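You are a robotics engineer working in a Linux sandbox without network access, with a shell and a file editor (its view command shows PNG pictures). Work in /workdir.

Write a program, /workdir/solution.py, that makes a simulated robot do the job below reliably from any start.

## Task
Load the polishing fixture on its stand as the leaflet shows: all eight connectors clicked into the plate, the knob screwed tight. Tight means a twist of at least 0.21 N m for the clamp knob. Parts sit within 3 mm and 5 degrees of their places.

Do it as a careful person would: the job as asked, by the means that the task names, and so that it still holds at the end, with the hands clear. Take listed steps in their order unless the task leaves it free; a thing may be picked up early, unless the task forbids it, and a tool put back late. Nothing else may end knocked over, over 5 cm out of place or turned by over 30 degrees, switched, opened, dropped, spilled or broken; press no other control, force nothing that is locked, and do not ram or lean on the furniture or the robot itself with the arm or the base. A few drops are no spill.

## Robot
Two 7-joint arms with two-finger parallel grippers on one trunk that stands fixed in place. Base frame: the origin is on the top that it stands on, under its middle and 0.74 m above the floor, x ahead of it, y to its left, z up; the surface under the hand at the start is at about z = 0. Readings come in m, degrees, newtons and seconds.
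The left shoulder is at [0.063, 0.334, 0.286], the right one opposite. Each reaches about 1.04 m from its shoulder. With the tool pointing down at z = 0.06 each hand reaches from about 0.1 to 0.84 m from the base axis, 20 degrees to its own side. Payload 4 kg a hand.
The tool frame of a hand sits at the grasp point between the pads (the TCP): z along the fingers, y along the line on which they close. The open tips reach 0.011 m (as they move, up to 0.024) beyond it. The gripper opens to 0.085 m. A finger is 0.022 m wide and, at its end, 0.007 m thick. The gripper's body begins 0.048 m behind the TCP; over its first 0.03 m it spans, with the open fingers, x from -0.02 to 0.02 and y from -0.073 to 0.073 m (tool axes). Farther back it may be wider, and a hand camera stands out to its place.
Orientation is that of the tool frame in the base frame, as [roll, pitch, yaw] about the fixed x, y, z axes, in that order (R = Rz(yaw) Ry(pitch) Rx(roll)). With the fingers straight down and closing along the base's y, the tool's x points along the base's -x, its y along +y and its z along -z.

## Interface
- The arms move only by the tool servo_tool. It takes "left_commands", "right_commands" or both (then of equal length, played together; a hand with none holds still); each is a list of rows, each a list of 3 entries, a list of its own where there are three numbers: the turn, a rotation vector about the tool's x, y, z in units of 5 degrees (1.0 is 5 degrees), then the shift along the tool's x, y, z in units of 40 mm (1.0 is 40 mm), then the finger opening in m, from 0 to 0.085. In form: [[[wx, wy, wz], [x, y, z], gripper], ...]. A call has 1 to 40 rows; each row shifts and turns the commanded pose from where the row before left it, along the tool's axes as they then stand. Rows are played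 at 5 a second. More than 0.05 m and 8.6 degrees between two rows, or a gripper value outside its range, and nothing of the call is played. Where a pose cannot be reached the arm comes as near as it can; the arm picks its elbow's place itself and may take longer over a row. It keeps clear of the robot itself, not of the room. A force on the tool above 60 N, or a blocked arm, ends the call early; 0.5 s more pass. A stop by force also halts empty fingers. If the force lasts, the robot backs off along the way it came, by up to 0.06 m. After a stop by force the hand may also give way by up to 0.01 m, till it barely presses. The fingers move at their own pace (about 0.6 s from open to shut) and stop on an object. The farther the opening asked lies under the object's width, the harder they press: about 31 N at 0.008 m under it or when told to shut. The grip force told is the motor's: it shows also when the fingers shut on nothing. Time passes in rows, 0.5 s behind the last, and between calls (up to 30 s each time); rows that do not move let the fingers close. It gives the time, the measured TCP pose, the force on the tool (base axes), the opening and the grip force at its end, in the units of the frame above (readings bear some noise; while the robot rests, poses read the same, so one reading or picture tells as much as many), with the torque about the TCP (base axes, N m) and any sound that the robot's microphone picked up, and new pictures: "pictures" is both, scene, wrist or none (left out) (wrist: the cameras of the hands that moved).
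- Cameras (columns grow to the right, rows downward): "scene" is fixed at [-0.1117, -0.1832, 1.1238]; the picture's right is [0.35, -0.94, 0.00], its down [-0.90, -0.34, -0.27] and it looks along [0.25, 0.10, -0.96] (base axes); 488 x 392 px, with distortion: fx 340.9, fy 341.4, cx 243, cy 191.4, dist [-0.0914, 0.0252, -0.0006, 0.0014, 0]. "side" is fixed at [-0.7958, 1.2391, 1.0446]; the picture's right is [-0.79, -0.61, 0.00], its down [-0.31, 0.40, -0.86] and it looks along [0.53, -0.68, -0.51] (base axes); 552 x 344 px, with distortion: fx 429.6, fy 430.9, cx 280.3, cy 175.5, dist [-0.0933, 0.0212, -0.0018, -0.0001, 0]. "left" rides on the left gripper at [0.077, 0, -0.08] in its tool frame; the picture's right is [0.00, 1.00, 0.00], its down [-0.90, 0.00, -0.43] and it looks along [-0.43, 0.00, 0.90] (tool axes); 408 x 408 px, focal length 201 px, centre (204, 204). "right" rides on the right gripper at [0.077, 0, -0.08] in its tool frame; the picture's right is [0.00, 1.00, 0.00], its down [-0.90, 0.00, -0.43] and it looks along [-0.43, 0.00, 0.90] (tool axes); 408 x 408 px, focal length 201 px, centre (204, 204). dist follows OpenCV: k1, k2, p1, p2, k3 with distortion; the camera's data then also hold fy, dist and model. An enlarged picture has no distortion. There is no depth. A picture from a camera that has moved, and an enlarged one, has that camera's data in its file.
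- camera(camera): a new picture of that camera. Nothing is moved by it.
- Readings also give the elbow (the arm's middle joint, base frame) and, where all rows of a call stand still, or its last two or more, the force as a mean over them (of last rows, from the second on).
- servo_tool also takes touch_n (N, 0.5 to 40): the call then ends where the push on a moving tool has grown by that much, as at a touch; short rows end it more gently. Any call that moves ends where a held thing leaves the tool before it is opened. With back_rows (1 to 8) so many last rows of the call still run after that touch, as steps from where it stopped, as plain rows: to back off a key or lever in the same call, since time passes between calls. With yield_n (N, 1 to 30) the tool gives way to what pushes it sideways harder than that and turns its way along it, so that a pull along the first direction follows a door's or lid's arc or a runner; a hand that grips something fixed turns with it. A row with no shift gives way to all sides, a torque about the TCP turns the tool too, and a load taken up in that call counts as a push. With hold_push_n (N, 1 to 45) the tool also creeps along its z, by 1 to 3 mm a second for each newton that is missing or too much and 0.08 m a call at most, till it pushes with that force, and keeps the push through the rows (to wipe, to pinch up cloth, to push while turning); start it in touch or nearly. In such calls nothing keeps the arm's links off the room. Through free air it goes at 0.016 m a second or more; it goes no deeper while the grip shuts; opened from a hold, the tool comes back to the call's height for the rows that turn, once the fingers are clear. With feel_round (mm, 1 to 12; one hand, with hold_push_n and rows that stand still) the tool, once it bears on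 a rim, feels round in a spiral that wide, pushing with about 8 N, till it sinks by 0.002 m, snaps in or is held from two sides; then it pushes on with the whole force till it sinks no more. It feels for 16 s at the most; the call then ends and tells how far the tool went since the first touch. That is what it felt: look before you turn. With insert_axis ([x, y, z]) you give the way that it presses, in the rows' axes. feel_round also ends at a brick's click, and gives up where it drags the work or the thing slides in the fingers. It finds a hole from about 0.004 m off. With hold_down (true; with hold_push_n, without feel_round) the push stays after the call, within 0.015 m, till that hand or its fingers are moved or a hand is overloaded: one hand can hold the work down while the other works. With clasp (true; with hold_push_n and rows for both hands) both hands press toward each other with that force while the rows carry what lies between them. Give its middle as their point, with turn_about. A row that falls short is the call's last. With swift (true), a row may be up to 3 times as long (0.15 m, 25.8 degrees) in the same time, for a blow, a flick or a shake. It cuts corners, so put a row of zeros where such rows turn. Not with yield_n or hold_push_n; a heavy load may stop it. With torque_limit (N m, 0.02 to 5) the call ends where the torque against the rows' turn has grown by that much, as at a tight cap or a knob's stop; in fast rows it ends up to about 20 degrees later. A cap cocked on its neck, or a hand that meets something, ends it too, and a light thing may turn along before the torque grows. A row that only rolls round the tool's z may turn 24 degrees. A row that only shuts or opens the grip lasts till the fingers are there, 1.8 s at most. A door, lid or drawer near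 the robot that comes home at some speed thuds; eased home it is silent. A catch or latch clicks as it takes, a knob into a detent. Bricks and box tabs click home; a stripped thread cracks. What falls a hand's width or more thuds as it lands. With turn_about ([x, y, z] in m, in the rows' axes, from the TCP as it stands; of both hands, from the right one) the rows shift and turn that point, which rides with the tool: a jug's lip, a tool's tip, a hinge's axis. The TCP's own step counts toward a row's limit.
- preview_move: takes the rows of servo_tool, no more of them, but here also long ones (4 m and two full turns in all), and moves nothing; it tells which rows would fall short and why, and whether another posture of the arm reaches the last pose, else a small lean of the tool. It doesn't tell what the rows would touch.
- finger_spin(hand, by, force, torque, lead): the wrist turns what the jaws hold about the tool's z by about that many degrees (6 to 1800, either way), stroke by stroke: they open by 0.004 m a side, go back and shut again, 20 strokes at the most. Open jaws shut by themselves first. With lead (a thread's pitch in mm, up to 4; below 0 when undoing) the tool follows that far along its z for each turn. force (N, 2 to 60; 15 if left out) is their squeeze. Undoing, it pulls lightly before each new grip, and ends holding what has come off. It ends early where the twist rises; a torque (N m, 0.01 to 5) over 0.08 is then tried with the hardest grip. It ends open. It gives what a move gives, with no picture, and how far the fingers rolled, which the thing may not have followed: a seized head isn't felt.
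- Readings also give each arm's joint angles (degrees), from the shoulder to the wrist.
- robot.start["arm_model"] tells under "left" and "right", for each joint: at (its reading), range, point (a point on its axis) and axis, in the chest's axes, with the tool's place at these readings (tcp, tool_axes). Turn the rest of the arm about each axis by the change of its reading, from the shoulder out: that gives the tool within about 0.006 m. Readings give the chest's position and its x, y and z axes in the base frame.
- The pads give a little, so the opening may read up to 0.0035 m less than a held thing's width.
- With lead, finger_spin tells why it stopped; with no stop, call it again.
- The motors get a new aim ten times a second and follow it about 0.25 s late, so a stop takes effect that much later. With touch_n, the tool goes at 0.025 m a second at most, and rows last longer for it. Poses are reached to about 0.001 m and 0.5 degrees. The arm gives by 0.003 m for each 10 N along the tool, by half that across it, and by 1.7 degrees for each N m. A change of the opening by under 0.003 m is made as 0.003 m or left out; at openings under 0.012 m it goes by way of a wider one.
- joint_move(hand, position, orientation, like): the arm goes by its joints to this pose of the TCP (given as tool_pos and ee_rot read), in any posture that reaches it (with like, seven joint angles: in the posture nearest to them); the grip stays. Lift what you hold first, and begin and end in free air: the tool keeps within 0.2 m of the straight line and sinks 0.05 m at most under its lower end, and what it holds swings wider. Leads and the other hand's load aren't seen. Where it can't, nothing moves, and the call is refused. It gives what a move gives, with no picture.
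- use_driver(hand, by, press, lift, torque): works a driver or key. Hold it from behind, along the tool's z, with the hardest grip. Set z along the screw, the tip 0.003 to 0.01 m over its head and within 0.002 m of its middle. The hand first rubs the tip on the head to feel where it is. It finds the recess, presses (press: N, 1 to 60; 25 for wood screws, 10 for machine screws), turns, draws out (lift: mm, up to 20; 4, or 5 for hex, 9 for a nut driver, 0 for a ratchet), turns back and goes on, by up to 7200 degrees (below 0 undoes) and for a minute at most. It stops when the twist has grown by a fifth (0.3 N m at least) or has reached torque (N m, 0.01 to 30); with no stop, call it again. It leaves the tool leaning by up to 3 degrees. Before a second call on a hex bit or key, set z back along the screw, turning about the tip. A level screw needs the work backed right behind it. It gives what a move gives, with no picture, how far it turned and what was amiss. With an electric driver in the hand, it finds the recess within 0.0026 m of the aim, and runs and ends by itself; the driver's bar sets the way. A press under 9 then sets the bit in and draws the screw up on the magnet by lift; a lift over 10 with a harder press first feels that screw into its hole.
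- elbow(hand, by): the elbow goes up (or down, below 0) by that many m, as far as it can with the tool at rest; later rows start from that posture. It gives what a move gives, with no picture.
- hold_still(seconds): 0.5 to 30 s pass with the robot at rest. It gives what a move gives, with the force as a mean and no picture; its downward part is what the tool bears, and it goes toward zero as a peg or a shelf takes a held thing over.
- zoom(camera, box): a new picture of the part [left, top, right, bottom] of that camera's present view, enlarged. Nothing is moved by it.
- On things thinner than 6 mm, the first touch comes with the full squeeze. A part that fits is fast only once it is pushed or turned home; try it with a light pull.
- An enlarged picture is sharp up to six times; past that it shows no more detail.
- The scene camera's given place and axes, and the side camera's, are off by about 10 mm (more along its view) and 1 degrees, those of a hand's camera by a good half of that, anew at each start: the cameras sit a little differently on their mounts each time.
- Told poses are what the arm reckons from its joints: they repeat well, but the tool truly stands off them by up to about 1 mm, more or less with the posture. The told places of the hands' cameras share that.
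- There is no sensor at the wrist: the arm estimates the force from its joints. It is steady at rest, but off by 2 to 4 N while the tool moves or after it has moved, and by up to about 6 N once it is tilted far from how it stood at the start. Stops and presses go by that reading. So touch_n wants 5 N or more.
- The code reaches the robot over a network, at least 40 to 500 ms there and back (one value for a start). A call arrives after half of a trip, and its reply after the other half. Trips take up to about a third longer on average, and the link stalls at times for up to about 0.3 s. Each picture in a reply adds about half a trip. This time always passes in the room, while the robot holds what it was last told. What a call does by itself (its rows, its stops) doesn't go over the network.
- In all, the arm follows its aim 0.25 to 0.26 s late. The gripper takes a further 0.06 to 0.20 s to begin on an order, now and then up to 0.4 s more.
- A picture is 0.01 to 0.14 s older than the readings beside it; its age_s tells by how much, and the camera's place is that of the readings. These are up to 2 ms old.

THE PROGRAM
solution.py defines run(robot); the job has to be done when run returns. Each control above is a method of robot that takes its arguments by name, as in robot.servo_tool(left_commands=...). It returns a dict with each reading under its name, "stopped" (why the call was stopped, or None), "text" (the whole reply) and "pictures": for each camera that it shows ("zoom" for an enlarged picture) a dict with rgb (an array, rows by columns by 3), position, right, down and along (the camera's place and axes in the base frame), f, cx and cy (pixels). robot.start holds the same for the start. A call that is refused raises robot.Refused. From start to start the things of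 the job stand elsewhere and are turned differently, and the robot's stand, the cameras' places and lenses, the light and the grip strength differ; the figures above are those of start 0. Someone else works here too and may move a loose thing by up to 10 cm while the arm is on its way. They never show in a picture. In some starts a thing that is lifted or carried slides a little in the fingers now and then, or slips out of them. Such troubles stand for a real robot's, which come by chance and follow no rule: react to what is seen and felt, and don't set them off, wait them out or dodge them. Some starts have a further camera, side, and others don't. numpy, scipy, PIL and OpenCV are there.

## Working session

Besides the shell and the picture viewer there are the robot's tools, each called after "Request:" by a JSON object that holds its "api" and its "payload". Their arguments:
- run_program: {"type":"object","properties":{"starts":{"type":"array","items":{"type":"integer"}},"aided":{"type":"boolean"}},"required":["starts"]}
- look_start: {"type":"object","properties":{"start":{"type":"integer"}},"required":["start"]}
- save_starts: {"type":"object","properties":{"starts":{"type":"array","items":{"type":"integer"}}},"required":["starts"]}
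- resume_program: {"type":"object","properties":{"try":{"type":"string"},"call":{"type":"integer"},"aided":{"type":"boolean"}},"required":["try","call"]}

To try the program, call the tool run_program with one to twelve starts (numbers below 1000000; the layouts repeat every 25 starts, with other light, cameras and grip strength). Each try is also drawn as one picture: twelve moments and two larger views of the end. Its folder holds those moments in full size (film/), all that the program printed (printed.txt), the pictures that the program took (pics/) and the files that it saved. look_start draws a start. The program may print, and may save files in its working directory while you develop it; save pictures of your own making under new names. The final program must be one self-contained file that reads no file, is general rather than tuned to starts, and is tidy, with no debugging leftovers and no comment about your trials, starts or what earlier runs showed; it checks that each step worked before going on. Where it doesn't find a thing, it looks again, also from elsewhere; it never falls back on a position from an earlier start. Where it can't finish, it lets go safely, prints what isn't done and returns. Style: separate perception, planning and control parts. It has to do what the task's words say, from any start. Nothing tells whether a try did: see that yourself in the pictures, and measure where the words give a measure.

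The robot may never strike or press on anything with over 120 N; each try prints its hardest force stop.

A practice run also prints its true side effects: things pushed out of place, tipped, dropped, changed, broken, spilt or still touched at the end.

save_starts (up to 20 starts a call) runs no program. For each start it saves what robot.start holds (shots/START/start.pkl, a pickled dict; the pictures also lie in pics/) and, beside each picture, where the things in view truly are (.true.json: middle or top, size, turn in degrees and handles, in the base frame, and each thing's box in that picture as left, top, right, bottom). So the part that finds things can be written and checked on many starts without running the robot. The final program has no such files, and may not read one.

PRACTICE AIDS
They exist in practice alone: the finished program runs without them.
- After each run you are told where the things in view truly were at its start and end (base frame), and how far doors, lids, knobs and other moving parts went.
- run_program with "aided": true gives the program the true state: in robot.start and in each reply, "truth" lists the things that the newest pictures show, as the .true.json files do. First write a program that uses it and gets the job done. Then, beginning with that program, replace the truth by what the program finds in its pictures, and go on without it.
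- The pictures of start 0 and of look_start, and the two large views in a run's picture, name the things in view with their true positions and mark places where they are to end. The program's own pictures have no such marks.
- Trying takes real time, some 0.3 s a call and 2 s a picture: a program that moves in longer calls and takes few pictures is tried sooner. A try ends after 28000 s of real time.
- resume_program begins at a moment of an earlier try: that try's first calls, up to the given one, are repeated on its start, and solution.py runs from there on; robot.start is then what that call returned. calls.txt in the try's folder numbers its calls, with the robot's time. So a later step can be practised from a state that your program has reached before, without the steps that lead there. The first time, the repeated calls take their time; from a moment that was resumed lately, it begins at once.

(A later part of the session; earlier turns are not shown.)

Request:
{"api": "run_program", "payload": {"starts": [6,11,28,5,8,9,10,12,13,15,17,19], "aided": true}}

```text
start 6: the program ran to its end; ended at 1204 s after 873 calls; force stops 0; side effects: none; picture: runs/045_start6/film.png
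truly, at the start (base frame, m): polishing plate middle [0.13, 0.156, 0.047], turned 132.0 degrees; boot guide middle [0.246, 0.357, 0.015], turned -15.0 degrees; large ring weight middle [0.208, -0.377, 0.007], turned -161.0 degrees; small ring weight middle [0.363, -0.374, 0.007], turned -147.0 degrees; cured connector middle [0.161, -0.044, 0.036], turned -88.0 degrees; cured connector middle [0.163, -0.086, 0.036], turned -88.0 degrees; cured connector middle [0.164, -0.128, 0.036], turned -88.0 degrees; cured connector middle [0.165, -0.17, 0.036], turned -88.0 degrees; cured connector middle [0.232, -0.13, 0.036], turned -84.0 degrees; cured connector middle [0.237, -0.172, 0.036], turned -84.0 degrees; cured connector middle [0.241, -0.214, 0.036], turned -84.0 degrees; cured connector middle [0.246, -0.255, 0.036], turned -84.0 degrees; clamp knob middle [0.361, 0.319, 0.009], turned 71.0 degrees; leaflet middle [0.501, -0.012, 0.133], turned -79.0 degrees; far connector holder middle [0.239, -0.193, 0.009], turned -84.0 degrees
truly, at the end (base frame, m): polishing plate middle [0.255, 0.0, 0.077], turned 90.0 degrees; boot guide middle [0.246, 0.357, 0.015], turned -15.0 degrees; large ring weight middle [0.208, -0.377, 0.007], turned -161.0 degrees; small ring weight middle [0.363, -0.374, 0.007], turned -147.0 degrees; cured connector middle [0.211, -0.019, 0.061], turned -90.0 degrees; cured connector middle [0.211, 0.018, 0.061], turned -90.0 degrees; cured connector middle [0.237, -0.045, 0.061], turned -90.0 degrees; cured connector middle [0.237, 0.158, 0.028], turned 0.0 degrees; cured connector middle [0.274, -0.045, 0.062], turned -89.0 degrees; cured connector middle [0.273, 0.044, 0.061], turned -90.0 degrees; cured connector middle [0.422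, -0.14, 0.004], turned -166.0 degrees; clamp knob middle [0.361, 0.319, 0.009], turned 71.0 degrees
Setback: the polishing plate isn't seen in its place.
Setback: the connector slipped out.
Setback: the connector isn't seen in its place.
Setback: the connector isn't seen in its place.
Setback: the connector isn't seen in its place.
Setback: the connector isn't seen in its place.
Setback: the connector isn't seen in its place.
Setback: the connector isn't seen in its place.
Setback: the connector stood the other way round.
Setback: the connector slipped out.
Setback: no grasp brings the connector on.
Setback: no grasp brings the connector on.
Setback: no grasp brings the connector on.
Setback: no grasp brings the connector on.
Setback: no grasp brings the connector on.
Setback: no grasp brings the connector on.
Setback: no grasp brings the connector on.
Setback: no grasp brings the connector on.
Setback: no grasp brings the connector on.
Setback: no grasp brings the connector on.
Setback: no grasp brings the connector on.
Setback: no grasp brings the connector on.
Setback: no grasp brings the connector on.
Setback: no grasp brings the connector on.
Setback: no grasp brings the connector on.
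Setback: no grasp brings the connector on.
Setback: no grasp brings the connector on.
Setback: no grasp brings the connector on.
Setback: no grasp brings the connector on.
EXP too many setbacks in a row
Setback: the connector slipped out.
Setback: the connector isn't seen in its place.
Setback: the connector isn't seen in its place.
Setback: the connector isn't seen in its place.
Setback: the connector isn't seen in its place.
Setback: the connector isn't seen in its place.
Setback: the connector isn't seen in its place.
Setback: the connector isn't seen in its place.
Setback: the connector isn't seen in its place.
Setback: the connector isn't seen in its place.
Setback: the connector isn't seen in its place.
Setback: the connector isn't seen in its place.
Setback: the connector isn't seen in its place.
Setback: the connector isn't seen in its place.
Setback: the connector isn't seen in its place.
Setback: the connector isn't seen in its place.
Setback: the connector isn't seen in its place.
Setback: the connector isn't seen in its place.
Setback: the connector isn't seen in its place.
Setback: the connector isn't seen in its place.
EXP too many setbacks in a row
end {'calls': 867, 't': 1203.8, 'pics': 479}

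start 11: the program ran to its end; ended at 799 s after 530 calls; force stops 0; side effects: none; picture: runs/045_start11/film.png
truly, at the start (base frame, m): polishing plate middle [0.183, 0.195, 0.047], turned 92.0 degrees; boot guide middle [0.231, 0.401, 0.015], turned 153.0 degrees; large ring weight middle [0.302, -0.396, 0.007], turned -81.0 degrees; small ring weight middle [0.047, -0.129, 0.007], turned -53.0 degrees; cured connector middle [0.212, -0.124, 0.036], turned -85.0 degrees; cured connector middle [0.215, -0.166, 0.036], turned -85.0 degrees; cured connector middle [0.218, -0.208, 0.036], turned -85.0 degrees; cured connector middle [0.222, -0.25, 0.036], turned -85.0 degrees; cured connector middle [0.312, -0.121, 0.036], turned -69.0 degrees; cured connector middle [0.327, -0.16, 0.036], turned -69.0 degrees; cured connector middle [0.343, -0.2, 0.036], turned -69.0 degrees; cured connector middle [0.358, -0.239, 0.036], turned -69.0 degrees; clamp knob middle [0.366, 0.227, 0.009], turned -37.0 degrees; leaflet middle [0.523, -0.08, 0.133], turned -89.0 degrees; far connector holder middle [0.335, -0.18, 0.009], turned -69.0 degrees; near connector holder middle [0.217, -0.187, 0.009], turned -85.0 degrees
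truly, at the end (base frame, m): polishing plate middle [0.255, 0.0, 0.077], turned 90.0 degrees; boot guide middle [0.231, 0.401, 0.015], turned 153.0 degrees; large ring weight middle [0.302, -0.396, 0.007], turned -81.0 degrees; small ring weight middle [0.047, -0.129, 0.007], turned -53.0 degrees; cured connector middle [0.236, 0.044, 0.062], turned -90.0 degrees; cured connector middle [0.21, 0.018, 0.061], turned -89.0 degrees; cured connector middle [0.237, -0.045, 0.061], turned -89.0 degrees; cured connector middle [0.21, -0.019, 0.061], turned -89.0 degrees; cured connector middle [0.299, -0.018, 0.061], turned -89.0 degrees; cured connector middle [0.299, 0.019, 0.061], turned -88.0 degrees; cured connector middle [0.273, 0.044, 0.062], turned -90.0 degrees; cured connector middle [0.273, -0.044, 0.061], turned -91.0 degrees; clamp knob middle [0.366, 0.227, 0.009], turned -37.0 degrees
Setback: the connector slipped out.
Setback: the connector slipped out.
Setback: the connector isn't seen in its place.
Setback: the connector stood the other way round.
Setback: the connector isn't seen in its place.
Setback: something was moved.
Setback: the connector stood the other way round.
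Setback: the connector slipped out.
Setback: the connector stood the other way round.
end {'calls': 523, 't': 798.5, 'pics': 187}

start 28: the program ran to its end; ended at 568 s after 441 calls; force stops 0; side effects: none; picture: runs/045_start28/film.png
truly, at the start (base frame, m): polishing plate middle [0.213, 0.188, 0.047], turned 156.0 degrees; boot guide middle [0.264, 0.451, 0.015], turned 110.0 degrees; large ring weight middle [0.281, -0.431, 0.007], turned 53.0 degrees; small ring weight middle [0.486, -0.26, 0.007], turned -78.0 degrees; cured connector middle [0.161, -0.05, 0.036], turned -86.0 degrees; cured connector middle [0.164, -0.092, 0.036], turned -86.0 degrees; cured connector middle [0.167, -0.134, 0.036], turned -86.0 degrees; cured connector middle [0.17, -0.176, 0.036], turned -86.0 degrees; cured connector middle [0.323, -0.126, 0.036], turned -88.0 degrees; cured connector middle [0.325, -0.168, 0.036], turned -88.0 degrees; cured connector middle [0.326, -0.21, 0.036], turned -88.0 degrees; cured connector middle [0.328, -0.252, 0.036], turned -88.0 degrees; clamp knob middle [0.339, 0.158, 0.009], turned -15.0 degrees; leaflet middle [0.492, 0.058, 0.133], turned -88.0 degrees; far connector holder middle [0.326, -0.189, 0.009], turned -88.0 degrees; near connector holder middle [0.166, -0.113, 0.009], turned -86.0 degrees
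truly, at the end (base frame, m): polishing plate middle [0.255, -0.001, 0.077], turned 91.0 degrees; boot guide middle [0.264, 0.451, 0.015], turned 110.0 degrees; large ring weight middle [0.281, -0.431, 0.007], turned 53.0 degrees; small ring weight middle [0.486, -0.26, 0.007], turned -78.0 degrees; cured connector middle [0.211, -0.019, 0.062], turned -90.0 degrees; cured connector middle [0.211, 0.017, 0.061], turned -90.0 degrees; cured connector middle [0.237, -0.045, 0.061], turned -90.0 degrees; cured connector middle [0.236, 0.044, 0.061], turned -89.0 degrees; cured connector middle [0.274, -0.045, 0.061], turned -90.0 degrees; cured connector middle [0.273, 0.044, 0.061], turned -90.0 degrees; cured connector middle [0.3, -0.019, 0.062], turned -89.0 degrees; cured connector middle [0.3, 0.018, 0.061], turned -89.0 degrees; clamp knob middle [0.339, 0.158, 0.009], turned -15.0 degrees
Setback: the polishing plate has slid in the fingers.
Setback: the connector slipped out.
Setback: the connector slipped out.
Setback: the connector slipped out.
Setback: the connector isn't seen in its place.
Setback: the connector isn't seen in its place.
Setback: the connector isn't seen in its place.
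Setback: the connector isn't seen in its place.
Setback: the connector stood the other way round.
end {'calls': 438, 't': 568.2, 'pics': 164}

start 5: the program ran to its end; ended at 1009 s after 551 calls; force stops 0; side effects: none; picture: runs/045_start5/film.png
truly, at the start (base frame, m): polishing plate middle [0.138, -0.019, 0.047], turned -171.0 degrees; boot guide middle [0.16, 0.175, 0.015], turned -107.0 degrees; large ring weight middle [0.41, -0.45, 0.007], turned 6.0 degrees; small ring weight middle [0.317, -0.557, 0.007], turned 171.0 degrees; cured connector middle [0.181, -0.329, 0.036], turned -105.0 degrees; cured connector middle [0.17, -0.369, 0.036], turned -105.0 degrees; cured connector middle [0.159, -0.41, 0.036], turned -105.0 degrees; cured connector middle [0.148, -0.45, 0.036], turned -105.0 degrees; cured connector middle [0.29, -0.344, 0.036], turned -99.0 degrees; cured connector middle [0.284, -0.385, 0.036], turned -99.0 degrees; cured connector middle [0.277, -0.427, 0.036], turned -99.0 degrees; cured connector middle [0.27, -0.468, 0.036], turned -99.0 degrees; clamp knob middle [0.25, 0.058, 0.009], turned -143.0 degrees; leaflet middle [0.483, -0.132, 0.133], turned -101.0 degrees; far connector holder middle [0.28, -0.406, 0.009], turned -99.0 degrees; near connector holder middle [0.164, -0.389, 0.009], turned -105.0 degrees
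truly, at the end (base frame, m): polishing plate middle [0.255, -0.199, 0.077], turned 89.0 degrees; boot guide middle [0.16, 0.175, 0.015], turned -107.0 degrees; large ring weight middle [0.41, -0.45, 0.007], turned 6.0 degrees; small ring weight middle [0.317, -0.557, 0.007], turned 171.0 degrees; cured connector middle [0.211, -0.18, 0.061], turned 88.0 degrees; cured connector middle [0.236, -0.242, 0.061], turned -91.0 degrees; cured connector middle [0.286, -0.19, 0.045], turned 176.0 degrees; cured connector middle [0.238, -0.155, 0.061], turned 89.0 degrees; cured connector middle [0.274, -0.155, 0.061], turned -90.0 degrees; cured connector middle [0.3, -0.182, 0.061], turned -91.0 degrees; cured connector middle [0.299, -0.219, 0.061], turned -91.0 degrees; cured connector middle [0.272, -0.244, 0.061], turned 89.0 degrees; clamp knob middle [0.25, 0.058, 0.009], turned -143.0 degrees
Setback: the connector slipped out.
Setback: the connector slipped out.
Setback: the connector stood the other way round.
Setback: a joint move was refused: it found no way there; nothing moved.
Setback: a joint move was refused: it found no way there; nothing moved.
Setback: a joint move was refused: it found no way there; nothing moved.
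Setback: a joint move was refused: it found no way there; nothing moved.
Setback: a joint move was refused: it found no way there; nothing moved.
Setback: a joint move was refused: it found no way there; nothing moved.
Setback: a joint move was refused: it found no way there; nothing moved.
Setback: a joint move was refused: it found no way there; nothing moved.
Setback: a joint move was refused: it found no way there; nothing moved.
Setback: the connector stood the other way round.
Setback: the connector slipped out.
Setback: the connector stood the other way round.
Setback: no grasp brings the connector on.
Setback: no grasp brings the connector on.
While looking around, the right arm didn't arrive: None.
EXP the connector isn't found
end {'calls': 547, 't': 1008.8, 'pics': 201}

start 8: the program ran to its end; ended at 849 s after 476 calls; force stops 0; side effects: none; picture: runs/045_start8/film.png
truly, at the start (base frame, m): polishing plate middle [0.226, 0.262, 0.047], turned 19.0 degrees; boot guide middle [0.221, 0.451, 0.015], turned -124.0 degrees; large ring weight middle [0.18, -0.367, 0.007], turned -35.0 degrees; small ring weight middle [0.202, -0.273, 0.007], turned -104.0 degrees; cured connector middle [0.05, -0.091, 0.036], turned -64.0 degrees; cured connector middle [0.069, -0.129, 0.036], turned -64.0 degrees; cured connector middle [0.087, -0.167, 0.036], turned -64.0 degrees; cured connector middle [0.105, -0.204, 0.036], turned -64.0 degrees; cured connector middle [0.281, -0.078, 0.036], turned -76.0 degrees; cured connector middle [0.291, -0.119, 0.036], turned -76.0 degrees; cured connector middle [0.301, -0.16, 0.036], turned -76.0 degrees; cured connector middle [0.311, -0.2, 0.036], turned -76.0 degrees; clamp knob middle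 [0.343, 0.092, 0.009], turned 58.0 degrees; leaflet middle [0.494, 0.073, 0.133], turned -91.0 degrees; far connector holder middle [0.296, -0.139, 0.009], turned -76.0 degrees
truly, at the end (base frame, m): polishing plate middle [0.205, 0.05, 0.077], turned 89.0 degrees; boot guide middle [0.221, 0.451, 0.015], turned -124.0 degrees; large ring weight middle [0.18, -0.367, 0.007], turned -35.0 degrees; small ring weight middle [0.202, -0.273, 0.007], turned -104.0 degrees; cured connector middle [0.186, 0.006, 0.061], turned -91.0 degrees; cured connector middle [0.188, 0.095, 0.062], turned -91.0 degrees; cured connector middle [0.161, 0.033, 0.061], turned 89.0 degrees; cured connector middle [0.162, 0.07, 0.061], turned 89.0 degrees; cured connector middle [0.25, 0.068, 0.061], turned 89.0 degrees; cured connector middle [0.249, 0.031, 0.061], turned -91.0 degrees; cured connector middle [0.224, 0.094, 0.061], turned -91.0 degrees; cured connector middle [0.223, 0.005, 0.062], turned -90.0 degrees; clamp knob middle [0.343, 0.092, 0.009], turned 58.0 degrees
Setback: the connector slipped out.
Setback: the connector slipped out.
Setback: the connector isn't seen in its place.
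Setback: the connector stood the other way round.
Setback: the connector stood the other way round.
Setback: the connector slipped out.
Setback: a joint move was refused: it found no way there; nothing moved.
Setback: the connector stood the other way round.
end {'calls': 473, 't': 848.6, 'pics': 152}

start 9: the program ran to its end; ended at 813 s after 504 calls; force stops 0; side effects: none; picture: runs/045_start9/film.png
truly, at the start (base frame, m): polishing plate middle [0.134, 0.16, 0.047], turned 169.0 degrees; boot guide middle [0.2, 0.346, 0.015], turned -107.0 degrees; large ring weight middle [0.293, -0.432, 0.007], turned 73.0 degrees; small ring weight middle [0.39, -0.367, 0.007], turned 52.0 degrees; cured connector middle [0.213, -0.15, 0.036], turned -117.0 degrees; cured connector middle [0.194, -0.188, 0.036], turned -117.0 degrees; cured connector middle [0.176, -0.225, 0.036], turned -117.0 degrees; cured connector middle [0.157, -0.263, 0.036], turned -117.0 degrees; cured connector middle [0.33, -0.122, 0.036], turned -81.0 degrees; cured connector middle [0.337, -0.164, 0.036], turned -81.0 degrees; cured connector middle [0.343, -0.205, 0.036], turned -81.0 degrees; cured connector middle [0.35, -0.246, 0.036], turned -81.0 degrees; clamp knob middle [0.474, 0.192, 0.009], turned -5.0 degrees; leaflet middle [0.491, -0.064, 0.133], turned -89.0 degrees; far connector holder middle [0.34, -0.184, 0.009], turned -81.0 degrees; near connector holder middle [0.185, -0.207, 0.009], turned -117.0 degrees
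truly, at the end (base frame, m): polishing plate middle [0.255, 0.0, 0.077], turned 90.0 degrees; boot guide middle [0.2, 0.346, 0.015], turned -107.0 degrees; large ring weight middle [0.293, -0.432, 0.007], turned 73.0 degrees; small ring weight middle [0.39, -0.367, 0.007], turned 52.0 degrees; cured connector middle [0.211, -0.019, 0.061], turned -91.0 degrees; cured connector middle [0.236, 0.044, 0.061], turned -90.0 degrees; cured connector middle [0.237, -0.045, 0.061], turned 90.0 degrees; cured connector middle [0.211, 0.018, 0.061], turned 90.0 degrees; cured connector middle [0.299, -0.019, 0.062], turned 90.0 degrees; cured connector middle [0.299, 0.018, 0.061], turned -91.0 degrees; cured connector middle [0.273, 0.044, 0.061], turned -90.0 degrees; cured connector middle [0.273, -0.045, 0.061], turned -90.0 degrees; clamp knob middle [0.474, 0.192, 0.009], turned -5.0 degrees
Setback: the connector slipped out.
Setback: a joint move was refused: it found no way there; nothing moved.
Setback: a joint move was refused: it found no way there; nothing moved.
Setback: a joint move was refused: it found no way there; nothing moved.
Setback: the connector slipped out.
Setback: the connector stood the other way round.
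Setback: the connector stood the other way round.
Setback: the connector slipped out.
Setback: the connector isn't seen in its place.
Setback: the connector isn't seen in its place.
Setback: the connector stood the other way round.
end {'calls': 501, 't': 812.6, 'pics': 166}

start 10: the program ran to its end; ended at 721 s after 521 calls; force stops 0; side effects: none; picture: runs/045_start10/film.png
truly, at the start (base frame, m): polishing plate middle [0.253, 0.1, 0.047], turned 54.0 degrees; boot guide middle [0.464, 0.261, 0.015], turned -41.0 degrees; large ring weight middle [0.221, -0.52, 0.007], turned -100.0 degrees; small ring weight middle [0.31, -0.533, 0.007], turned -156.0 degrees; cured connector middle [0.157, -0.245, 0.036], turned -87.0 degrees; cured connector middle [0.159, -0.287, 0.036], turned -87.0 degrees; cured connector middle [0.162, -0.329, 0.036], turned -87.0 degrees; cured connector middle [0.164, -0.371, 0.036], turned -87.0 degrees; cured connector middle [0.357, -0.252, 0.036], turned -95.0 degrees; cured connector middle [0.353, -0.294, 0.036], turned -95.0 degrees; cured connector middle [0.349, -0.335, 0.036], turned -95.0 degrees; cured connector middle [0.345, -0.377, 0.036], turned -95.0 degrees; clamp knob middle [0.362, -0.074, 0.009], turned 102.0 degrees; leaflet middle [0.505, -0.159, 0.133], turned -87.0 degrees; far connector holder middle [0.351, -0.314, 0.009], turned -95.0 degrees; leaflet middle [0.876, -0.18, 0.133], turned 90.0 degrees
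truly, at the end (base frame, m): polishing plate middle [0.255, -0.101, 0.077], turned 90.0 degrees; boot guide middle [0.464, 0.261, 0.015], turned -41.0 degrees; large ring weight middle [0.221, -0.52, 0.007], turned -100.0 degrees; small ring weight middle [0.31, -0.533, 0.007], turned -156.0 degrees; cured connector middle [0.236, -0.145, 0.061], turned -90.0 degrees; cured connector middle [0.21, -0.119, 0.061], turned 91.0 degrees; cured connector middle [0.236, -0.055, 0.061], turned 90.0 degrees; cured connector middle [0.21, -0.082, 0.061], turned 90.0 degrees; cured connector middle [0.273, -0.145, 0.061], turned -89.0 degrees; cured connector middle [0.299, -0.082, 0.061], turned -91.0 degrees; cured connector middle [0.299, -0.119, 0.061], turned -89.0 degrees; cured connector middle [0.273, -0.056, 0.061], turned -90.0 degrees; clamp knob middle [0.362, -0.074, 0.009], turned 102.0 degrees
Setback: the polishing plate has slid in the fingers.
Setback: the connector slipped out.
Setback: the connector slipped out.
Setback: the connector stood the other way round.
Setback: the right arm didn't arrive: stopped (right hand): the held thing left the tool; the commanded pose is now the measured one.
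Setback: the connector slipped out.
Setback: the fingers didn't close on the connector.
Setback: the connector slipped out.
Setback: a joint move was refused: it found no way there; nothing moved.
Setback: the connector stood the other way round.
end {'calls': 518, 't': 721.3, 'pics': 170}

start 12: the program ran to its end; ended at 641 s after 386 calls; force stops 0; side effects: none; picture: runs/045_start12/film.png
truly, at the start (base frame, m): polishing plate middle [0.157, 0.157, 0.047], turned 98.0 degrees; boot guide middle [0.289, 0.404, 0.015], turned -150.0 degrees; large ring weight middle [0.146, -0.43, 0.007], turned -143.0 degrees; small ring weight middle [0.089, -0.182, 0.007], turned -167.0 degrees; cured connector middle [0.223, -0.156, 0.036], turned -88.0 degrees; cured connector middle [0.225, -0.198, 0.036], turned -88.0 degrees; cured connector middle [0.226, -0.24, 0.036], turned -88.0 degrees; cured connector middle [0.227, -0.282, 0.036], turned -88.0 degrees; cured connector middle [0.356, -0.171, 0.036], turned -99.0 degrees; cured connector middle [0.349, -0.212, 0.036], turned -99.0 degrees; cured connector middle [0.342, -0.254, 0.036], turned -99.0 degrees; cured connector middle [0.336, -0.295, 0.036], turned -99.0 degrees; clamp knob middle [0.375, 0.077, 0.009], turned 122.0 degrees; leaflet middle [0.524, -0.051, 0.133], turned -91.0 degrees; far connector holder middle [0.346, -0.233, 0.009], turned -99.0 degrees; near connector holder middle [0.225, -0.219, 0.009], turned -88.0 degrees
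truly, at the end (base frame, m): polishing plate middle [0.255, 0.001, 0.077], turned 90.0 degrees; boot guide middle [0.289, 0.404, 0.015], turned -150.0 degrees; large ring weight middle [0.146, -0.43, 0.007], turned -143.0 degrees; small ring weight middle [0.089, -0.182, 0.007], turned -167.0 degrees; cured connector middle [0.21, 0.019, 0.061], turned -90.0 degrees; cured connector middle [0.236, -0.044, 0.061], turned -90.0 degrees; cured connector middle [0.21, -0.018, 0.061], turned -90.0 degrees; cured connector middle [0.273, -0.044, 0.062], turned -90.0 degrees; clamp knob middle [0.375, 0.077, 0.009], turned 122.0 degrees
Setback: the connector slipped out.
Setback: the connector has slid in the fingers.
Setback: the connector stood the other way round.
Setback: the connector slipped out.
Setback: the connector stood the other way round.
Setback: the connector slipped out.
end {'calls': 383, 't': 640.9, 'pics': 126}

start 13: the program ran to its end; ended at 878 s after 662 calls; force stops 0; side effects: none; picture: runs/045_start13/film.png
truly, at the start (base frame, m): polishing plate middle [0.25, 0.318, 0.047], turned -74.0 degrees; boot guide middle [0.218, 0.553, 0.015], turned 153.0 degrees; large ring weight middle [-0.012, -0.237, 0.007], turned -80.0 degrees; small ring weight middle [0.256, -0.223, 0.007], turned 103.0 degrees; cured connector middle [0.095, 0.051, 0.036], turned -73.0 degrees; cured connector middle [0.107, 0.011, 0.036], turned -73.0 degrees; cured connector middle [0.12, -0.029, 0.036], turned -73.0 degrees; cured connector middle [0.132, -0.069, 0.036], turned -73.0 degrees; cured connector middle [0.247, -0.041, 0.036], turned -57.0 degrees; cured connector middle [0.27, -0.076, 0.036], turned -57.0 degrees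; cured connector middle [0.293, -0.111, 0.036], turned -57.0 degrees; cured connector middle [0.316, -0.146, 0.036], turned -57.0 degrees; clamp knob middle [0.073, 0.127, 0.009], turned 36.0 degrees; leaflet middle [0.462, 0.047, 0.133], turned -91.0 degrees; far connector holder middle [0.281, -0.093, 0.009], turned -57.0 degrees; near connector holder middle [0.113, -0.009, 0.009], turned -73.0 degrees
truly, at the end (base frame, m): polishing plate middle [0.205, 0.099, 0.077], turned -90.0 degrees; boot guide middle [0.218, 0.553, 0.015], turned 153.0 degrees; large ring weight middle [-0.012, -0.237, 0.007], turned -80.0 degrees; small ring weight middle [0.256, -0.223, 0.007], turned 103.0 degrees; cured connector middle [0.161, 0.081, 0.062], turned -90.0 degrees; cured connector middle [0.161, 0.118, 0.061], turned -91.0 degrees; cured connector middle [0.187, 0.143, 0.061], turned 90.0 degrees; cured connector middle [0.187, 0.055, 0.061], turned -90.0 degrees; cured connector middle [0.224, 0.055, 0.061], turned -90.0 degrees; cured connector middle [0.25, 0.118, 0.061], turned 89.0 degrees; cured connector middle [0.224, 0.143, 0.061], turned -89.0 degrees; cured connector middle [0.25, 0.081, 0.061], turned -91.0 degrees; clamp knob middle [0.073, 0.127, 0.009], turned 36.0 degrees
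Setback: the connector slipped out.
Setback: the right arm didn't arrive: None.
Setback: the connector slipped out.
Setback: the connector stood the other way round.
Setback: the connector stood the other way round.
Setback: the connector slipped out.
Setback: the right arm didn't arrive: stopped (right hand): the held thing left the tool; the commanded pose is now the measured one.
Setback: the connector slipped out.
Setback: the right arm didn't arrive: stopped (right hand): the held thing left the tool; the commanded pose is now the measured one.
Setback: the connector slipped out.
Setback: the connector has slid in the fingers.
Setback: the connector isn't seen in its place.
Setback: the connector isn't seen in its place.
Setback: the connector isn't seen in its place.
Setback: the connector isn't seen in its place.
Setback: the connector isn't seen in its place.
Setback: the connector isn't seen in its place.
Setback: the connector isn't seen in its place.
Setback: the connector isn't seen in its place.
Setback: the connector stood the other way round.
end {'calls': 659, 't': 877.5, 'pics': 257}

start 15: the program ran to its end; ended at 803 s after 613 calls; force stops 0; side effects: none; picture: runs/045_start15/film.png
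truly, at the start (base frame, m): polishing plate middle [0.197, 0.17, 0.047], turned -122.0 degrees; boot guide middle [0.289, 0.389, 0.015], turned 157.0 degrees; large ring weight middle [0.414, -0.348, 0.007], turned -102.0 degrees; small ring weight middle [0.385, -0.2, 0.007], turned -176.0 degrees; cured connector middle [0.189, -0.174, 0.036], turned -98.0 degrees; cured connector middle [0.183, -0.216, 0.036], turned -98.0 degrees; cured connector middle [0.177, -0.257, 0.036], turned -98.0 degrees; cured connector middle [0.172, -0.299, 0.036], turned -98.0 degrees; cured connector middle [0.289, -0.129, 0.036], turned -84.0 degrees; cured connector middle [0.294, -0.171, 0.036], turned -84.0 degrees; cured connector middle [0.298, -0.213, 0.036], turned -84.0 degrees; cured connector middle [0.302, -0.255, 0.036], turned -84.0 degrees; clamp knob middle [0.497, 0.268, 0.009], turned -43.0 degrees; leaflet middle [0.533, -0.077, 0.133], turned -87.0 degrees; far connector holder middle [0.296, -0.192, 0.009], turned -84.0 degrees; near connector holder middle [0.18, -0.237, 0.009], turned -98.0 degrees
truly, at the end (base frame, m): polishing plate middle [0.255, 0.0, 0.077], turned -90.0 degrees; boot guide middle [0.289, 0.389, 0.015], turned 157.0 degrees; large ring weight middle [0.414, -0.348, 0.007], turned -102.0 degrees; small ring weight middle [0.385, -0.2, 0.007], turned -176.0 degrees; cured connector middle [0.21, 0.019, 0.061], turned 89.0 degrees; cured connector middle [0.236, -0.044, 0.061], turned -90.0 degrees; cured connector middle [0.237, 0.045, 0.061], turned -90.0 degrees; cured connector middle [0.21, -0.018, 0.061], turned 90.0 degrees; cured connector middle [0.299, 0.018, 0.061], turned -90.0 degrees; cured connector middle [0.273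, 0.045, 0.061], turned -91.0 degrees; cured connector middle [0.273, -0.044, 0.061], turned -90.0 degrees; cured connector middle [0.299, -0.018, 0.061], turned 90.0 degrees; clamp knob middle [0.497, 0.268, 0.009], turned -43.0 degrees
Setback: the connector slipped out.
Setback: the connector stood the other way round.
Setback: the connector slipped out.
Setback: the connector slipped out.
Setback: the right arm didn't arrive: stopped (right hand): the held thing left the tool; the commanded pose is now the measured one.
Setback: the connector slipped out.
Setback: the connector stood the other way round.
Setback: the connector slipped out.
Setback: the connector slipped out.
Setback: the left arm has no free path.
Setback: the connector slipped out.
Setback: the connector stood the other way round.
Setback: the connector stood the other way round.
end {'calls': 610, 't': 802.9, 'pics': 210}

start 17: the program ran to its end; ended at 1444 s after 785 calls; force stops 0; side effects: none; picture: runs/045_start17/film.png
truly, at the start (base frame, m): polishing plate middle [0.243, 0.269, 0.047], turned -97.0 degrees; boot guide middle [0.304, 0.492, 0.015], turned -157.0 degrees; large ring weight middle [0.171, -0.406, 0.007], turned -25.0 degrees; small ring weight middle [0.015, -0.215, 0.007], turned 178.0 degrees; cured connector middle [0.103, -0.005, 0.036], turned -68.0 degrees; cured connector middle [0.118, -0.044, 0.036], turned -68.0 degrees; cured connector middle [0.134, -0.083, 0.036], turned -68.0 degrees; cured connector middle [0.15, -0.122, 0.036], turned -68.0 degrees; cured connector middle [0.308, -0.045, 0.036], turned -93.0 degrees; cured connector middle [0.306, -0.087, 0.036], turned -93.0 degrees; cured connector middle [0.304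, -0.129, 0.036], turned -93.0 degrees; cured connector middle [0.302, -0.171, 0.036], turned -93.0 degrees; clamp knob middle [0.302, 0.136, 0.009], turned 5.0 degrees; leaflet middle [0.481, 0.1, 0.133], turned -86.0 degrees; far connector holder middle [0.305, -0.108, 0.009], turned -93.0 degrees
truly, at the end (base frame, m): polishing plate middle [0.204, 0.05, 0.077], turned -90.0 degrees; boot guide middle [0.304, 0.492, 0.015], turned -157.0 degrees; large ring weight middle [0.171, -0.406, 0.007], turned -25.0 degrees; small ring weight middle [0.015, -0.215, 0.007], turned 178.0 degrees; cured connector middle [0.16, 0.031, 0.062], turned -90.0 degrees; cured connector middle [0.186, 0.094, 0.061], turned -90.0 degrees; cured connector middle [0.186, 0.005, 0.061], turned -89.0 degrees; cured connector middle [0.159, 0.068, 0.061], turned -90.0 degrees; cured connector middle [0.249, 0.031, 0.061], turned -90.0 degrees; cured connector middle [0.249, 0.068, 0.061], turned -90.0 degrees; cured connector middle [0.223, 0.095, 0.061], turned 89.0 degrees; cured connector middle [0.223, 0.005, 0.061], turned -90.0 degrees; clamp knob middle [0.302, 0.136, 0.009], turned 5.0 degrees
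Setback: the connector slipped out.
Setback: the connector slipped out.
Setback: the connector isn't seen in its place.
Setback: the connector isn't seen in its place.
Setback: the connector isn't seen in its place.
Setback: the connector isn't seen in its place.
Setback: the connector isn't seen in its place.
Setback: the connector isn't seen in its place.
Setback: the connector isn't seen in its place.
Setback: the connector isn't seen in its place.
Setback: the connector isn't seen in its place.
Setback: the connector isn't seen in its place.
Setback: the connector isn't seen in its place.
Setback: the connector stood the other way round.
Setback: the connector isn't seen in its place.
Setback: the connector isn't seen in its place.
Setback: the connector isn't seen in its place.
Setback: the connector isn't seen in its place.
Setback: the connector isn't seen in its place.
Setback: the connector isn't seen in its place.
Setback: the connector stood the other way round.
Setback: the connector slipped out.
Setback: the connector isn't seen in its place.
Setback: the connector stood the other way round.
end {'calls': 782, 't': 1443.8, 'pics': 341}

start 19: the program ran to its end; ended at 912 s after 491 calls; force stops 0; side effects: wp plug4 on the floor; picture: runs/045_start19/film.png
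truly, at the start (base frame, m): polishing plate middle [0.15, 0.182, 0.047], turned -150.0 degrees; boot guide middle [0.21, 0.4, 0.015], turned -35.0 degrees; large ring weight middle [0.161, -0.386, 0.007], turned 179.0 degrees; small ring weight middle [0.098, -0.221, 0.007], turned 142.0 degrees; cured connector middle [0.19, -0.127, 0.036], turned -76.0 degrees; cured connector middle [0.2, -0.168, 0.036], turned -76.0 degrees; cured connector middle [0.21, -0.209, 0.036], turned -76.0 degrees; cured connector middle [0.22, -0.249, 0.036], turned -76.0 degrees; cured connector middle [0.332, -0.127, 0.036], turned -94.0 degrees; cured connector middle [0.329, -0.169, 0.036], turned -94.0 degrees; cured connector middle [0.327, -0.211, 0.036], turned -94.0 degrees; cured connector middle [0.324, -0.253, 0.036], turned -94.0 degrees; clamp knob middle [0.288, 0.136, 0.009], turned -24.0 degrees; leaflet middle [0.472, -0.007, 0.133], turned -89.0 degrees; far connector holder middle [0.328, -0.19, 0.009], turned -94.0 degrees; near connector holder middle [0.205, -0.188, 0.009], turned -76.0 degrees
truly, at the end (base frame, m): polishing plate middle [0.255, 0.0, 0.077], turned -90.0 degrees; boot guide middle [0.21, 0.4, 0.015], turned -35.0 degrees; large ring weight middle [0.161, -0.386, 0.007], turned 179.0 degrees; small ring weight middle [0.098, -0.221, 0.007], turned 142.0 degrees; cured connector middle [0.236, 0.044, 0.062], turned -89.0 degrees; cured connector middle [0.211, 0.018, 0.061], turned 89.0 degrees; cured connector middle [0.211, -0.019, 0.061], turned 90.0 degrees; cured connector middle [0.237, -0.046, 0.061], turned -89.0 degrees; cured connector middle [0.273, 0.044, 0.061], turned -89.0 degrees; cured connector middle [0.274, -0.044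, 0.061], turned -90.0 degrees; cured connector middle [0.324, -0.253, 0.036], turned -94.0 degrees; clamp knob middle [0.288, 0.136, 0.009], turned -24.0 degrees
Setback: the connector slipped out.
Setback: a joint move was refused: it found no way there; nothing moved.
Setback: there is no place for the connector.
Setback: there is no place for the connector.
Setback: there is no place for the connector.
Setback: there is no place for the connector.
Setback: there is no place for the connector.
Setback: there is no place for the connector.
Setback: there is no place for the connector.
Setback: there is no place for the connector.
Setback: there is no place for the connector.
Setback: there is no place for the connector.
Setback: there is no place for the connector.
Setback: there is no place for the connector.
Setback: there is no place for the connector.
Setback: there is no place for the connector.
Setback: there is no place for the connector.
Setback: there is no place for the connector.
Setback: there is no place for the connector.
Setback: there is no place for the connector.
EXP too many setbacks in a row
Setback: no grasp brings the connector on.
While looking around, the right arm didn't arrive: None.
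EXP the connector isn't found
Setback: the connector slipped out.
Setback: the connector stood the other way round.
Setback: the connector slipped out.
Setback: the connector stood the other way round.
end {'calls': 485, 't': 912.2, 'pics': 169}
```

```bash
cd /workdir; n=$(grep -n "DROP" runs/045_start19/debug.txt | head -1 | cut -d: -f1); sed -n "$n,$((n+75))p" runs/045_start19/debug.txt | cut -c1-230
```

```text
[85 t142] DROP [289.03 -21.6  145.15]
[86 t144]   servo r  [289.3 -22.3 186.5] F[-2.5  1.6  1. ] g20.0  ['heard: thud'] 
[87 t145]   servo r  [289.3 -22.3 186.5] F[-2.5  1.7  1.2] g0.0   
[87 t145] TRUTH [([0.241, -0.025, 0.046], 63.0, 88)] [([0.328, -0.19], -94.0), ([0.205, -0.188], -76.0)]
[88 t147]   servo r  [289.3 -22.3 186.5] F[-2.6  1.6  1.1] g16.8   
[88 t147] PRINT Setback: the connector slipped out.
[89 t149]   joint r  [289.  -76.3 195. ] F[2.8 1.6 1.1] g16.8 dq1 q[  48.   12.    1.  115.   -0.   52. -138.]   
[93 t154]   joint r  [360.1  -5.8 172.9] F[-0.1  0.5  1.2] g16.8 dq0 q[  59.   32.   -0.   92.   19.   67. -128.]   
[96 t154]   silh#46,43 mid[241.7  -25.16  47.18] lean88 dir154 s0.40/0.52
[97 t160]   joint r  [239.8  63.  173.3] F[ 0.2  1.7 -0.2] g16.8 dq1 q[  75.   34.   -1.   88.   15.   72. -142.]   
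[100 t160]   silh#49,43 mid[240.94 -24.91  46.53] lean89 dir153 s0.69/0.85
[100 t160]   silh#49,46 mid[240.88 -25.01  46.39] lean85 dir153 s0.47/0.65
[100 t160] PICK connector right (-120, 3) c9 [265.46 -37.35  46.04]
[101 t176]   joint r  [273.7   4.9 168. ] F[1.3 3.3 0.8] g16.8 dq1 q[ 51.  30.  -1.  96.  -7.  68. -92.]   
[102 t179]   joint r  [266.  -37.2 173.5] F[1.8 2.3 1.9] g16.8 dq2 q[ 31.  27.  -2. 108. -29.  65. -43.]   
[106 t183]   servo r  [265.4 -37.7 121.3] F[1.4 1.9 2.7] g16.8   
[108 t186]   servo r {'touch_n': 9} [265.4 -37.4  74.1] F[1.4 1.8 1.5] g16.8   
[109 t188]   servo r {'touch_n': 9} [265.5 -37.6  67.5] F[0.4 1.3 4.4] g16.8   
[110 t189]   servo r  [265.4 -37.9  68.6] F[0.2 2.3 3.3] g16.8   
[111 t191]   servo r  [265.3 -38.1  68.6] F[-0.3  1.   3.3] g8.8   
[112 t193]   servo r  [265.3 -37.6 174. ] F[0.4 0.7 2. ] g8.8   
[112 t193] PLACE connector right (-120, 3) c0 [ 92.46 122.65   4.  ] STAGE
[113 t195]   joint r  [ 91.6 122.8 173.5] F[0.5 2.6 2.2] g8.8 dq0 q[ 55.  36. -20.  92. -19.  64. -62.]   
[114 t195]   held#53 connector d[0. 0. 0.] r[ 0. -0. -0.] s0.00/0.00 at [ 91.68 122.81 150.94]
[116 t198]   servo r  [ 92.5 122.   39.9] F[0.3 2.5 0.2] g8.8   
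[117 t198]   held#54 connector d[0. 0. 0.] r[ 0. -0.  0.] s0.00/0.00 at [ 92.58 122.01  17.34]
[118 t200]   servo r  [ 92.5 122.2  33.5] F[0.3 2.7 0.6] g8.8   
[119 t202]   servo r {'touch_n': 9} [ 92.3 122.4  27.3] F[0.1 2.7 1.9] g8.8 TOUCH  
[120 t204]   servo r  [ 92.2 122.4  27.4] F[-0.6  2.4  1.1] g16.8   
[121 t206]   servo r  [ 92.9 122.1 167.7] F[ 2.5  2.4 -0.2] g16.8   
[122 t206]   fit#55 connector [ 92.31 122.4    4.  ] d[-0.16 -0.25  0.  ] y89.6 s0.67/1.00
[122 t206] PICK connector right (-35, 3) c1 [ 92.31 122.4    4.  ]
[123 t217]   joint r  [ 51.  -62.9 579.9] F[ 1.9 -0.5 -0.3] g16.8 dq6 q[ 104.  -45.   11.  109.   -4.   52. -145.]   
[124 t220]   joint r  [-317.5 -345.   738.8] F[0.1 3.5 1.6] g16.8 dq5 q[ 116.  -25.  -43.   61.   -5.   76. -130.]   
[125 t224]   joint r  [-137.  -614.8  892.4] F[-0.4  1.2  1. ] g16.8 dq6 q[ 133.   -2.  -92.   13.   -5.  100. -115.]   
[126 t228]   joint r  [-466.   -78.1  453.1] F[ 0.4  2.3 -0.3] g16.8 dq0 q[ 138.   26.  -27.   52.    8.   83. -117.]   
[127 t232]   joint r  [ 62.9 122.1 169.4] F[-1.  -0.9  1.3] g16.8 dq0 q[ 144.   53.   44.   92.   19.   67. -119.]   
[131 t236]   servo r  [ 64.1 122.7  77.8] F[-1.5 -1.9  1.1] g16.8   
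[133 t240]   servo r {'touch_n': 9} [ 63.5 122.9  27.6] F[-2.7 -1.6  0.5] g16.8   
[134 t241]   servo r {'touch_n': 9} [ 63.6 123.3  22.8] F[-3.4 -2.6  5.8] g16.8   
[135 t242]   servo r  [ 63.6 123.2  23.6] F[-2.8 -1.6  0.8] g16.8   
[136 t244]   servo r  [ 63.6 123.2  23.8] F[-2.7 -1.7  1.2] g9.2   
[137 t246]   servo r  [ 63.9 123.2 169.6] F[-0.6 -2.8 -1.5] g9.2   
[137 t246] PLACE connector right (-35, 3) c0 [ 52.31 202.4    0.  ] STAGE
[138 t252]   joint r  [-15.4 133.9 158. ] F[-2.9 -1.2  0.4] g8.8 dq0 q[ 143.   45.   35.   92.   18.   62. -121.]   
[139 t255]   joint r  [-440.2 -121.7  282.9] F[1.5 3.1 2. ] g8.8 dq1 q[160.  16.  -6. 102.  26.  37. -84.]   
[140 t255] REFUSED joint_move it found no way there; nothing moved [140. -73.  -4. 139.   2.  36. -75.] [ -89. -219.  477.]
[140 t255] PRINT Setback: a joint move was refused: it found no way there; nothing moved.
[140 t255] PRINT Setback: there is no place for the connector.
[140 t255] PRINT Setback: there is no place for the connector.
[140 t255] PRINT Setback: there is no place for the connector.
[140 t255] PRINT Setback: there is no place for the connector.
[140 t255] PRINT Setback: there is no place for the connector.
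[140 t255] PRINT Setback: there is no place for the connector.
[140 t255] PRINT Setback: there is no place for the connector.
[140 t255] PRINT Setback: there is no place for the connector.
[140 t255] PRINT Setback: there is no place for the connector.
[140 t255] PRINT Setback: there is no place for the connector.
[140 t255] PRINT Setback: there is no place for the connector.
[140 t255] PRINT Setback: there is no place for the connector.
[140 t255] PRINT Setback: there is no place for the connector.
[140 t255] PRINT Setback: there is no place for the connector.
[140 t255] PRINT Setback: there is no place for the connector.
[140 t255] PRINT Setback: there is no place for the connector.
[140 t255] PRINT Setback: there is no place for the connector.
[140 t255] PRINT Setback: there is no place for the connector.
[140 t255] PRINT EXP too many setbacks in a row
[140 t255] TRUTH [([-0.444, -0.132, 0.266], -166.0, 62)] []
[141 t267]   servo r {'touch_n': 9} [-441.7 -123.3  123.9] F[0.  1.9 3.2] g8.8   
[142 t274]   servo r {'touch_n': 9} [-443.2 -123.6    0.4] F[2.5 2.3 1.9] g8.8   
[143 t276]   servo r  [-443.4 -123.8    0.4] F[2.7 2.4 2.3] g16.8  ['heard: thud'] 
[144 t279]   servo r  [-443.  -124.7  170.7] F[-0.7  2.6  1. ] g16.8   
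[144 t279] PICK connector right (0, (0, 0)) c1 [ 329.05 -169.53    7.45]
[145 t284]   joint r  [ -97.2 -148.2  281.7] F[-0.2 -0.9  1.6] g16.8 dq1 q[130.   1. -59. 133.  44.  76. -89.]   
[146 t290]   joint r  [ 329.1 -169.4  185.8] F[-1.2  0.9  3.2] g16.8 dq4 q[  65.   11.   41.  122.  -10.   50. -112.]   
[148 t290]   fit#60 connector holder [ 327.9  -189.05    0.42] d[0.2  1.44 0.42] y86.4 s0.91/1.00
```

```bash
cd /workdir; grep -n "PRINT\|DROP\|TRUTH\|REFUSED\|FLIP\|DRAG\|STAGE" runs/045_start5/debug.txt | cut -c1-230; echo; grep -n "PRINT\|DROP\|TRUTH\|REFUSED\|FLIP\|DRAG\|STAGE" runs/045_start6/debug.txt | cut -c1-200 | uniq -f2 | head -40
```

```text
79:[87 t153] DROP [ 294.84 -232.23  145.22]
82:[89 t156] TRUTH [([0.296, -0.232, 0.069], -99.0, 0)] [([0.28, -0.406], -99.0), ([0.164, -0.389], -105.0)]
84:[90 t158] PRINT Setback: the connector slipped out.
157:[168 t278] DROP [ 263.79 -391.25  145.05]
160:[170 t281] TRUTH [([0.24, -0.347, 0.004], 20.0, 90)] [([0.28, -0.406], -99.0), ([0.164, -0.389], -105.0)]
162:[171 t283] PRINT Setback: the connector slipped out.
174:[190 t318] PLACE connector right (-125, 22) c0 [ 409.12 -579.98    4.  ] STAGE
193:[212 t352] PLACE connector right (62, 3) c1 [ 530.06 -438.79    0.  ] STAGE
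204:[223 t368] FLIPPED
213:[232 t381] PRINT Setback: the connector stood the other way round.
214:[232 t381] PLACE connector right (0, (45, -6)) c0 [ 529.17 -437.78    0.  ] STAGE
282:[300 t506] REFUSED joint_move it found no way there; nothing moved [  86.   46.   20.   64.  -25.   62. -138.] [ 180. -327.  187.]
283:[300 t506] PRINT Setback: a joint move was refused: it found no way there; nothing moved.
285:[301 t506] REFUSED joint_move it found no way there; nothing moved [  76.   45.    0.   63.   -8.   59. -148.] [ 180. -327.  187.]
286:[301 t506] PRINT Setback: a joint move was refused: it found no way there; nothing moved.
289:[303 t511] REFUSED joint_move it found no way there; nothing moved [  96.   50.   45.   64.  -46.   69. -127.] [ 180. -327.  187.]
290:[303 t511] PRINT Setback: a joint move was refused: it found no way there; nothing moved.
294:[306 t516] REFUSED joint_move it found no way there; nothing moved [  67.   47.  -20.   62.    9.   59. -158.] [ 180. -327.  187.]
295:[306 t516] PRINT Setback: a joint move was refused: it found no way there; nothing moved.
302:[312 t531] REFUSED joint_move it found no way there; nothing moved [ 86.  46.  20.  64. 155. -62.  42.] [ 181. -327.  187.]
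303:[312 t531] PRINT Setback: a joint move was refused: it found no way there; nothing moved.
305:[313 t531] REFUSED joint_move it found no way there; nothing moved [ 96.  50.  45.  64. 134. -69.  53.] [ 181. -327.  187.]
306:[313 t531] PRINT Setback: a joint move was refused: it found no way there; nothing moved.
312:[318 t547] REFUSED joint_move it found no way there; nothing moved [  51.   76. -100.   62.  -96.  -91.   -9.] [ 181. -327.  187.]
313:[318 t547] PRINT Setback: a joint move was refused: it found no way there; nothing moved.
315:[319 t547] REFUSED joint_move it found no way there; nothing moved [  51.   61.  -70.   62. -124.  -73.   -2.] [ 181. -327.  187.]
316:[319 t547] PRINT Setback: a joint move was refused: it found no way there; nothing moved.
318:[320 t547] REFUSED joint_move it found no way there; nothing moved [  57.   52.  -45.   62. -147.  -63.    9.] [ 181. -327.  187.]
319:[320 t547] PRINT Setback: a joint move was refused: it found no way there; nothing moved.
355:[356 t622] PLACE connector right (90, (-30, 6)) c0 [249.99 -37.45   0.  ] STAGE
365:[366 t636] FLIPPED
377:[378 t660] PRINT Setback: the connector stood the other way round.
379:[379 t662] DROP [ 249.37 -162.91  144.6 ]
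382:[381 t665] TRUTH [([0.286, -0.19, 0.045], 176.0, 90)] [([0.164, -0.389], -105.0), ([0.28, -0.406], -99.0)]
384:[382 t667] PRINT Setback: the connector slipped out.
405:[409 t719] PLACE connector right (90, (-30, 6)) c1 [249.99 -37.45   0.  ] STAGE
415:[419 t733] FLIPPED
427:[431 t764] PRINT Setback: the connector stood the other way round.
443:[445 t785] PRINT Setback: no grasp brings the connector on.
465:[474 t844] PRINT Setback: no grasp brings the connector on.
510:[531 t977] PRINT While looking around, the right arm didn't arrive: None.
523:[546 t1006] PRINT EXP the connector isn't found
524:[546 t1006] TRUTH [([0.236, -0.242, 0.061], -91.0, 4), ([0.286, -0.19, 0.045], 176.0, 90)] [([0.28, -0.406], -99.0)]

23:[27 t36] PRINT Setback: the polishing plate isn't seen in its place.
77:[81 t103] DROP [ 239.36 -105.33  144.81]
80:[83 t106] TRUTH [([0.255, -0.1, 0.011], 164.0, 92)] [([0.163, -0.107], -88.0), ([0.239, -0.193], -84.0)]
82:[84 t107] PRINT Setback: the connector slipped out.
107:[118 t166] PLACE connector right (100, 22) c0 [362.9  -47.58   4.  ] STAGE
125:[139 t195] PLACE connector right (62, 3) c1 [ 362.88 -247.4     0.  ] STAGE
137:[151 t211] FLIPPED
141:[154 t215] PRINT Setback: the connector isn't seen in its place.
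206:[250 t321] PRINT Setback: the connector stood the other way round.
258:[301 t388] DROP [278.09 -50.22 144.48]
261:[303 t390] TRUTH [([0.421, -0.14, 0.004], -165.0, 90)] [([0.163, -0.107], -88.0), ([0.239, -0.193], -84.0)]
263:[304 t392] PRINT Setback: the connector slipped out.
267:[312 t397] DRAG right (45, 45, 22, -4) c10 [ 412.99 -112.48    4.5 ] by [-34.64 -20.     0.  ]
277:[325 t428] TRUTH [([0.422, -0.14, 0.004], -166.0, 90)] [([0.239, -0.193], -84.0), ([0.163, -0.107], -88.0)]
281:[333 t436] PRINT Setback: no grasp brings the connector on.
366:[495 t723] PRINT EXP too many setbacks in a row
367:[495 t723] TRUTH [([0.422, -0.14, 0.004], -166.0, 90)] [([0.239, -0.193], -84.0), ([0.163, -0.107], -88.0)]
427:[554 t800] DROP [208.52 -16.58 144.4 ]
430:[556 t803] TRUTH [([0.116, 0.017, 0.005], 134.0, 90), ([0.422, -0.14, 0.004], -166.0, 90)] [([0.163, -0.107], -88.0), ([0.239, -0.193], -84.0)]
432:[557 t805] PRINT Setback: the connector slipped out.
445:[577 t827] PLACE connector right (62, 3) c1 [236.37 157.7    0.  ] STAGE
456:[588 t842] FLIPPED
461:[592 t847] PRINT Setback: the connector isn't seen in its place.
620:[835 t1148] PRINT EXP too many setbacks in a row
621:[835 t1148] TRUTH [([0.237, 0.158, 0.028], 0.0, 0)] [([0.163, -0.107], -88.0), ([0.239, -0.193], -84.0)]
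```

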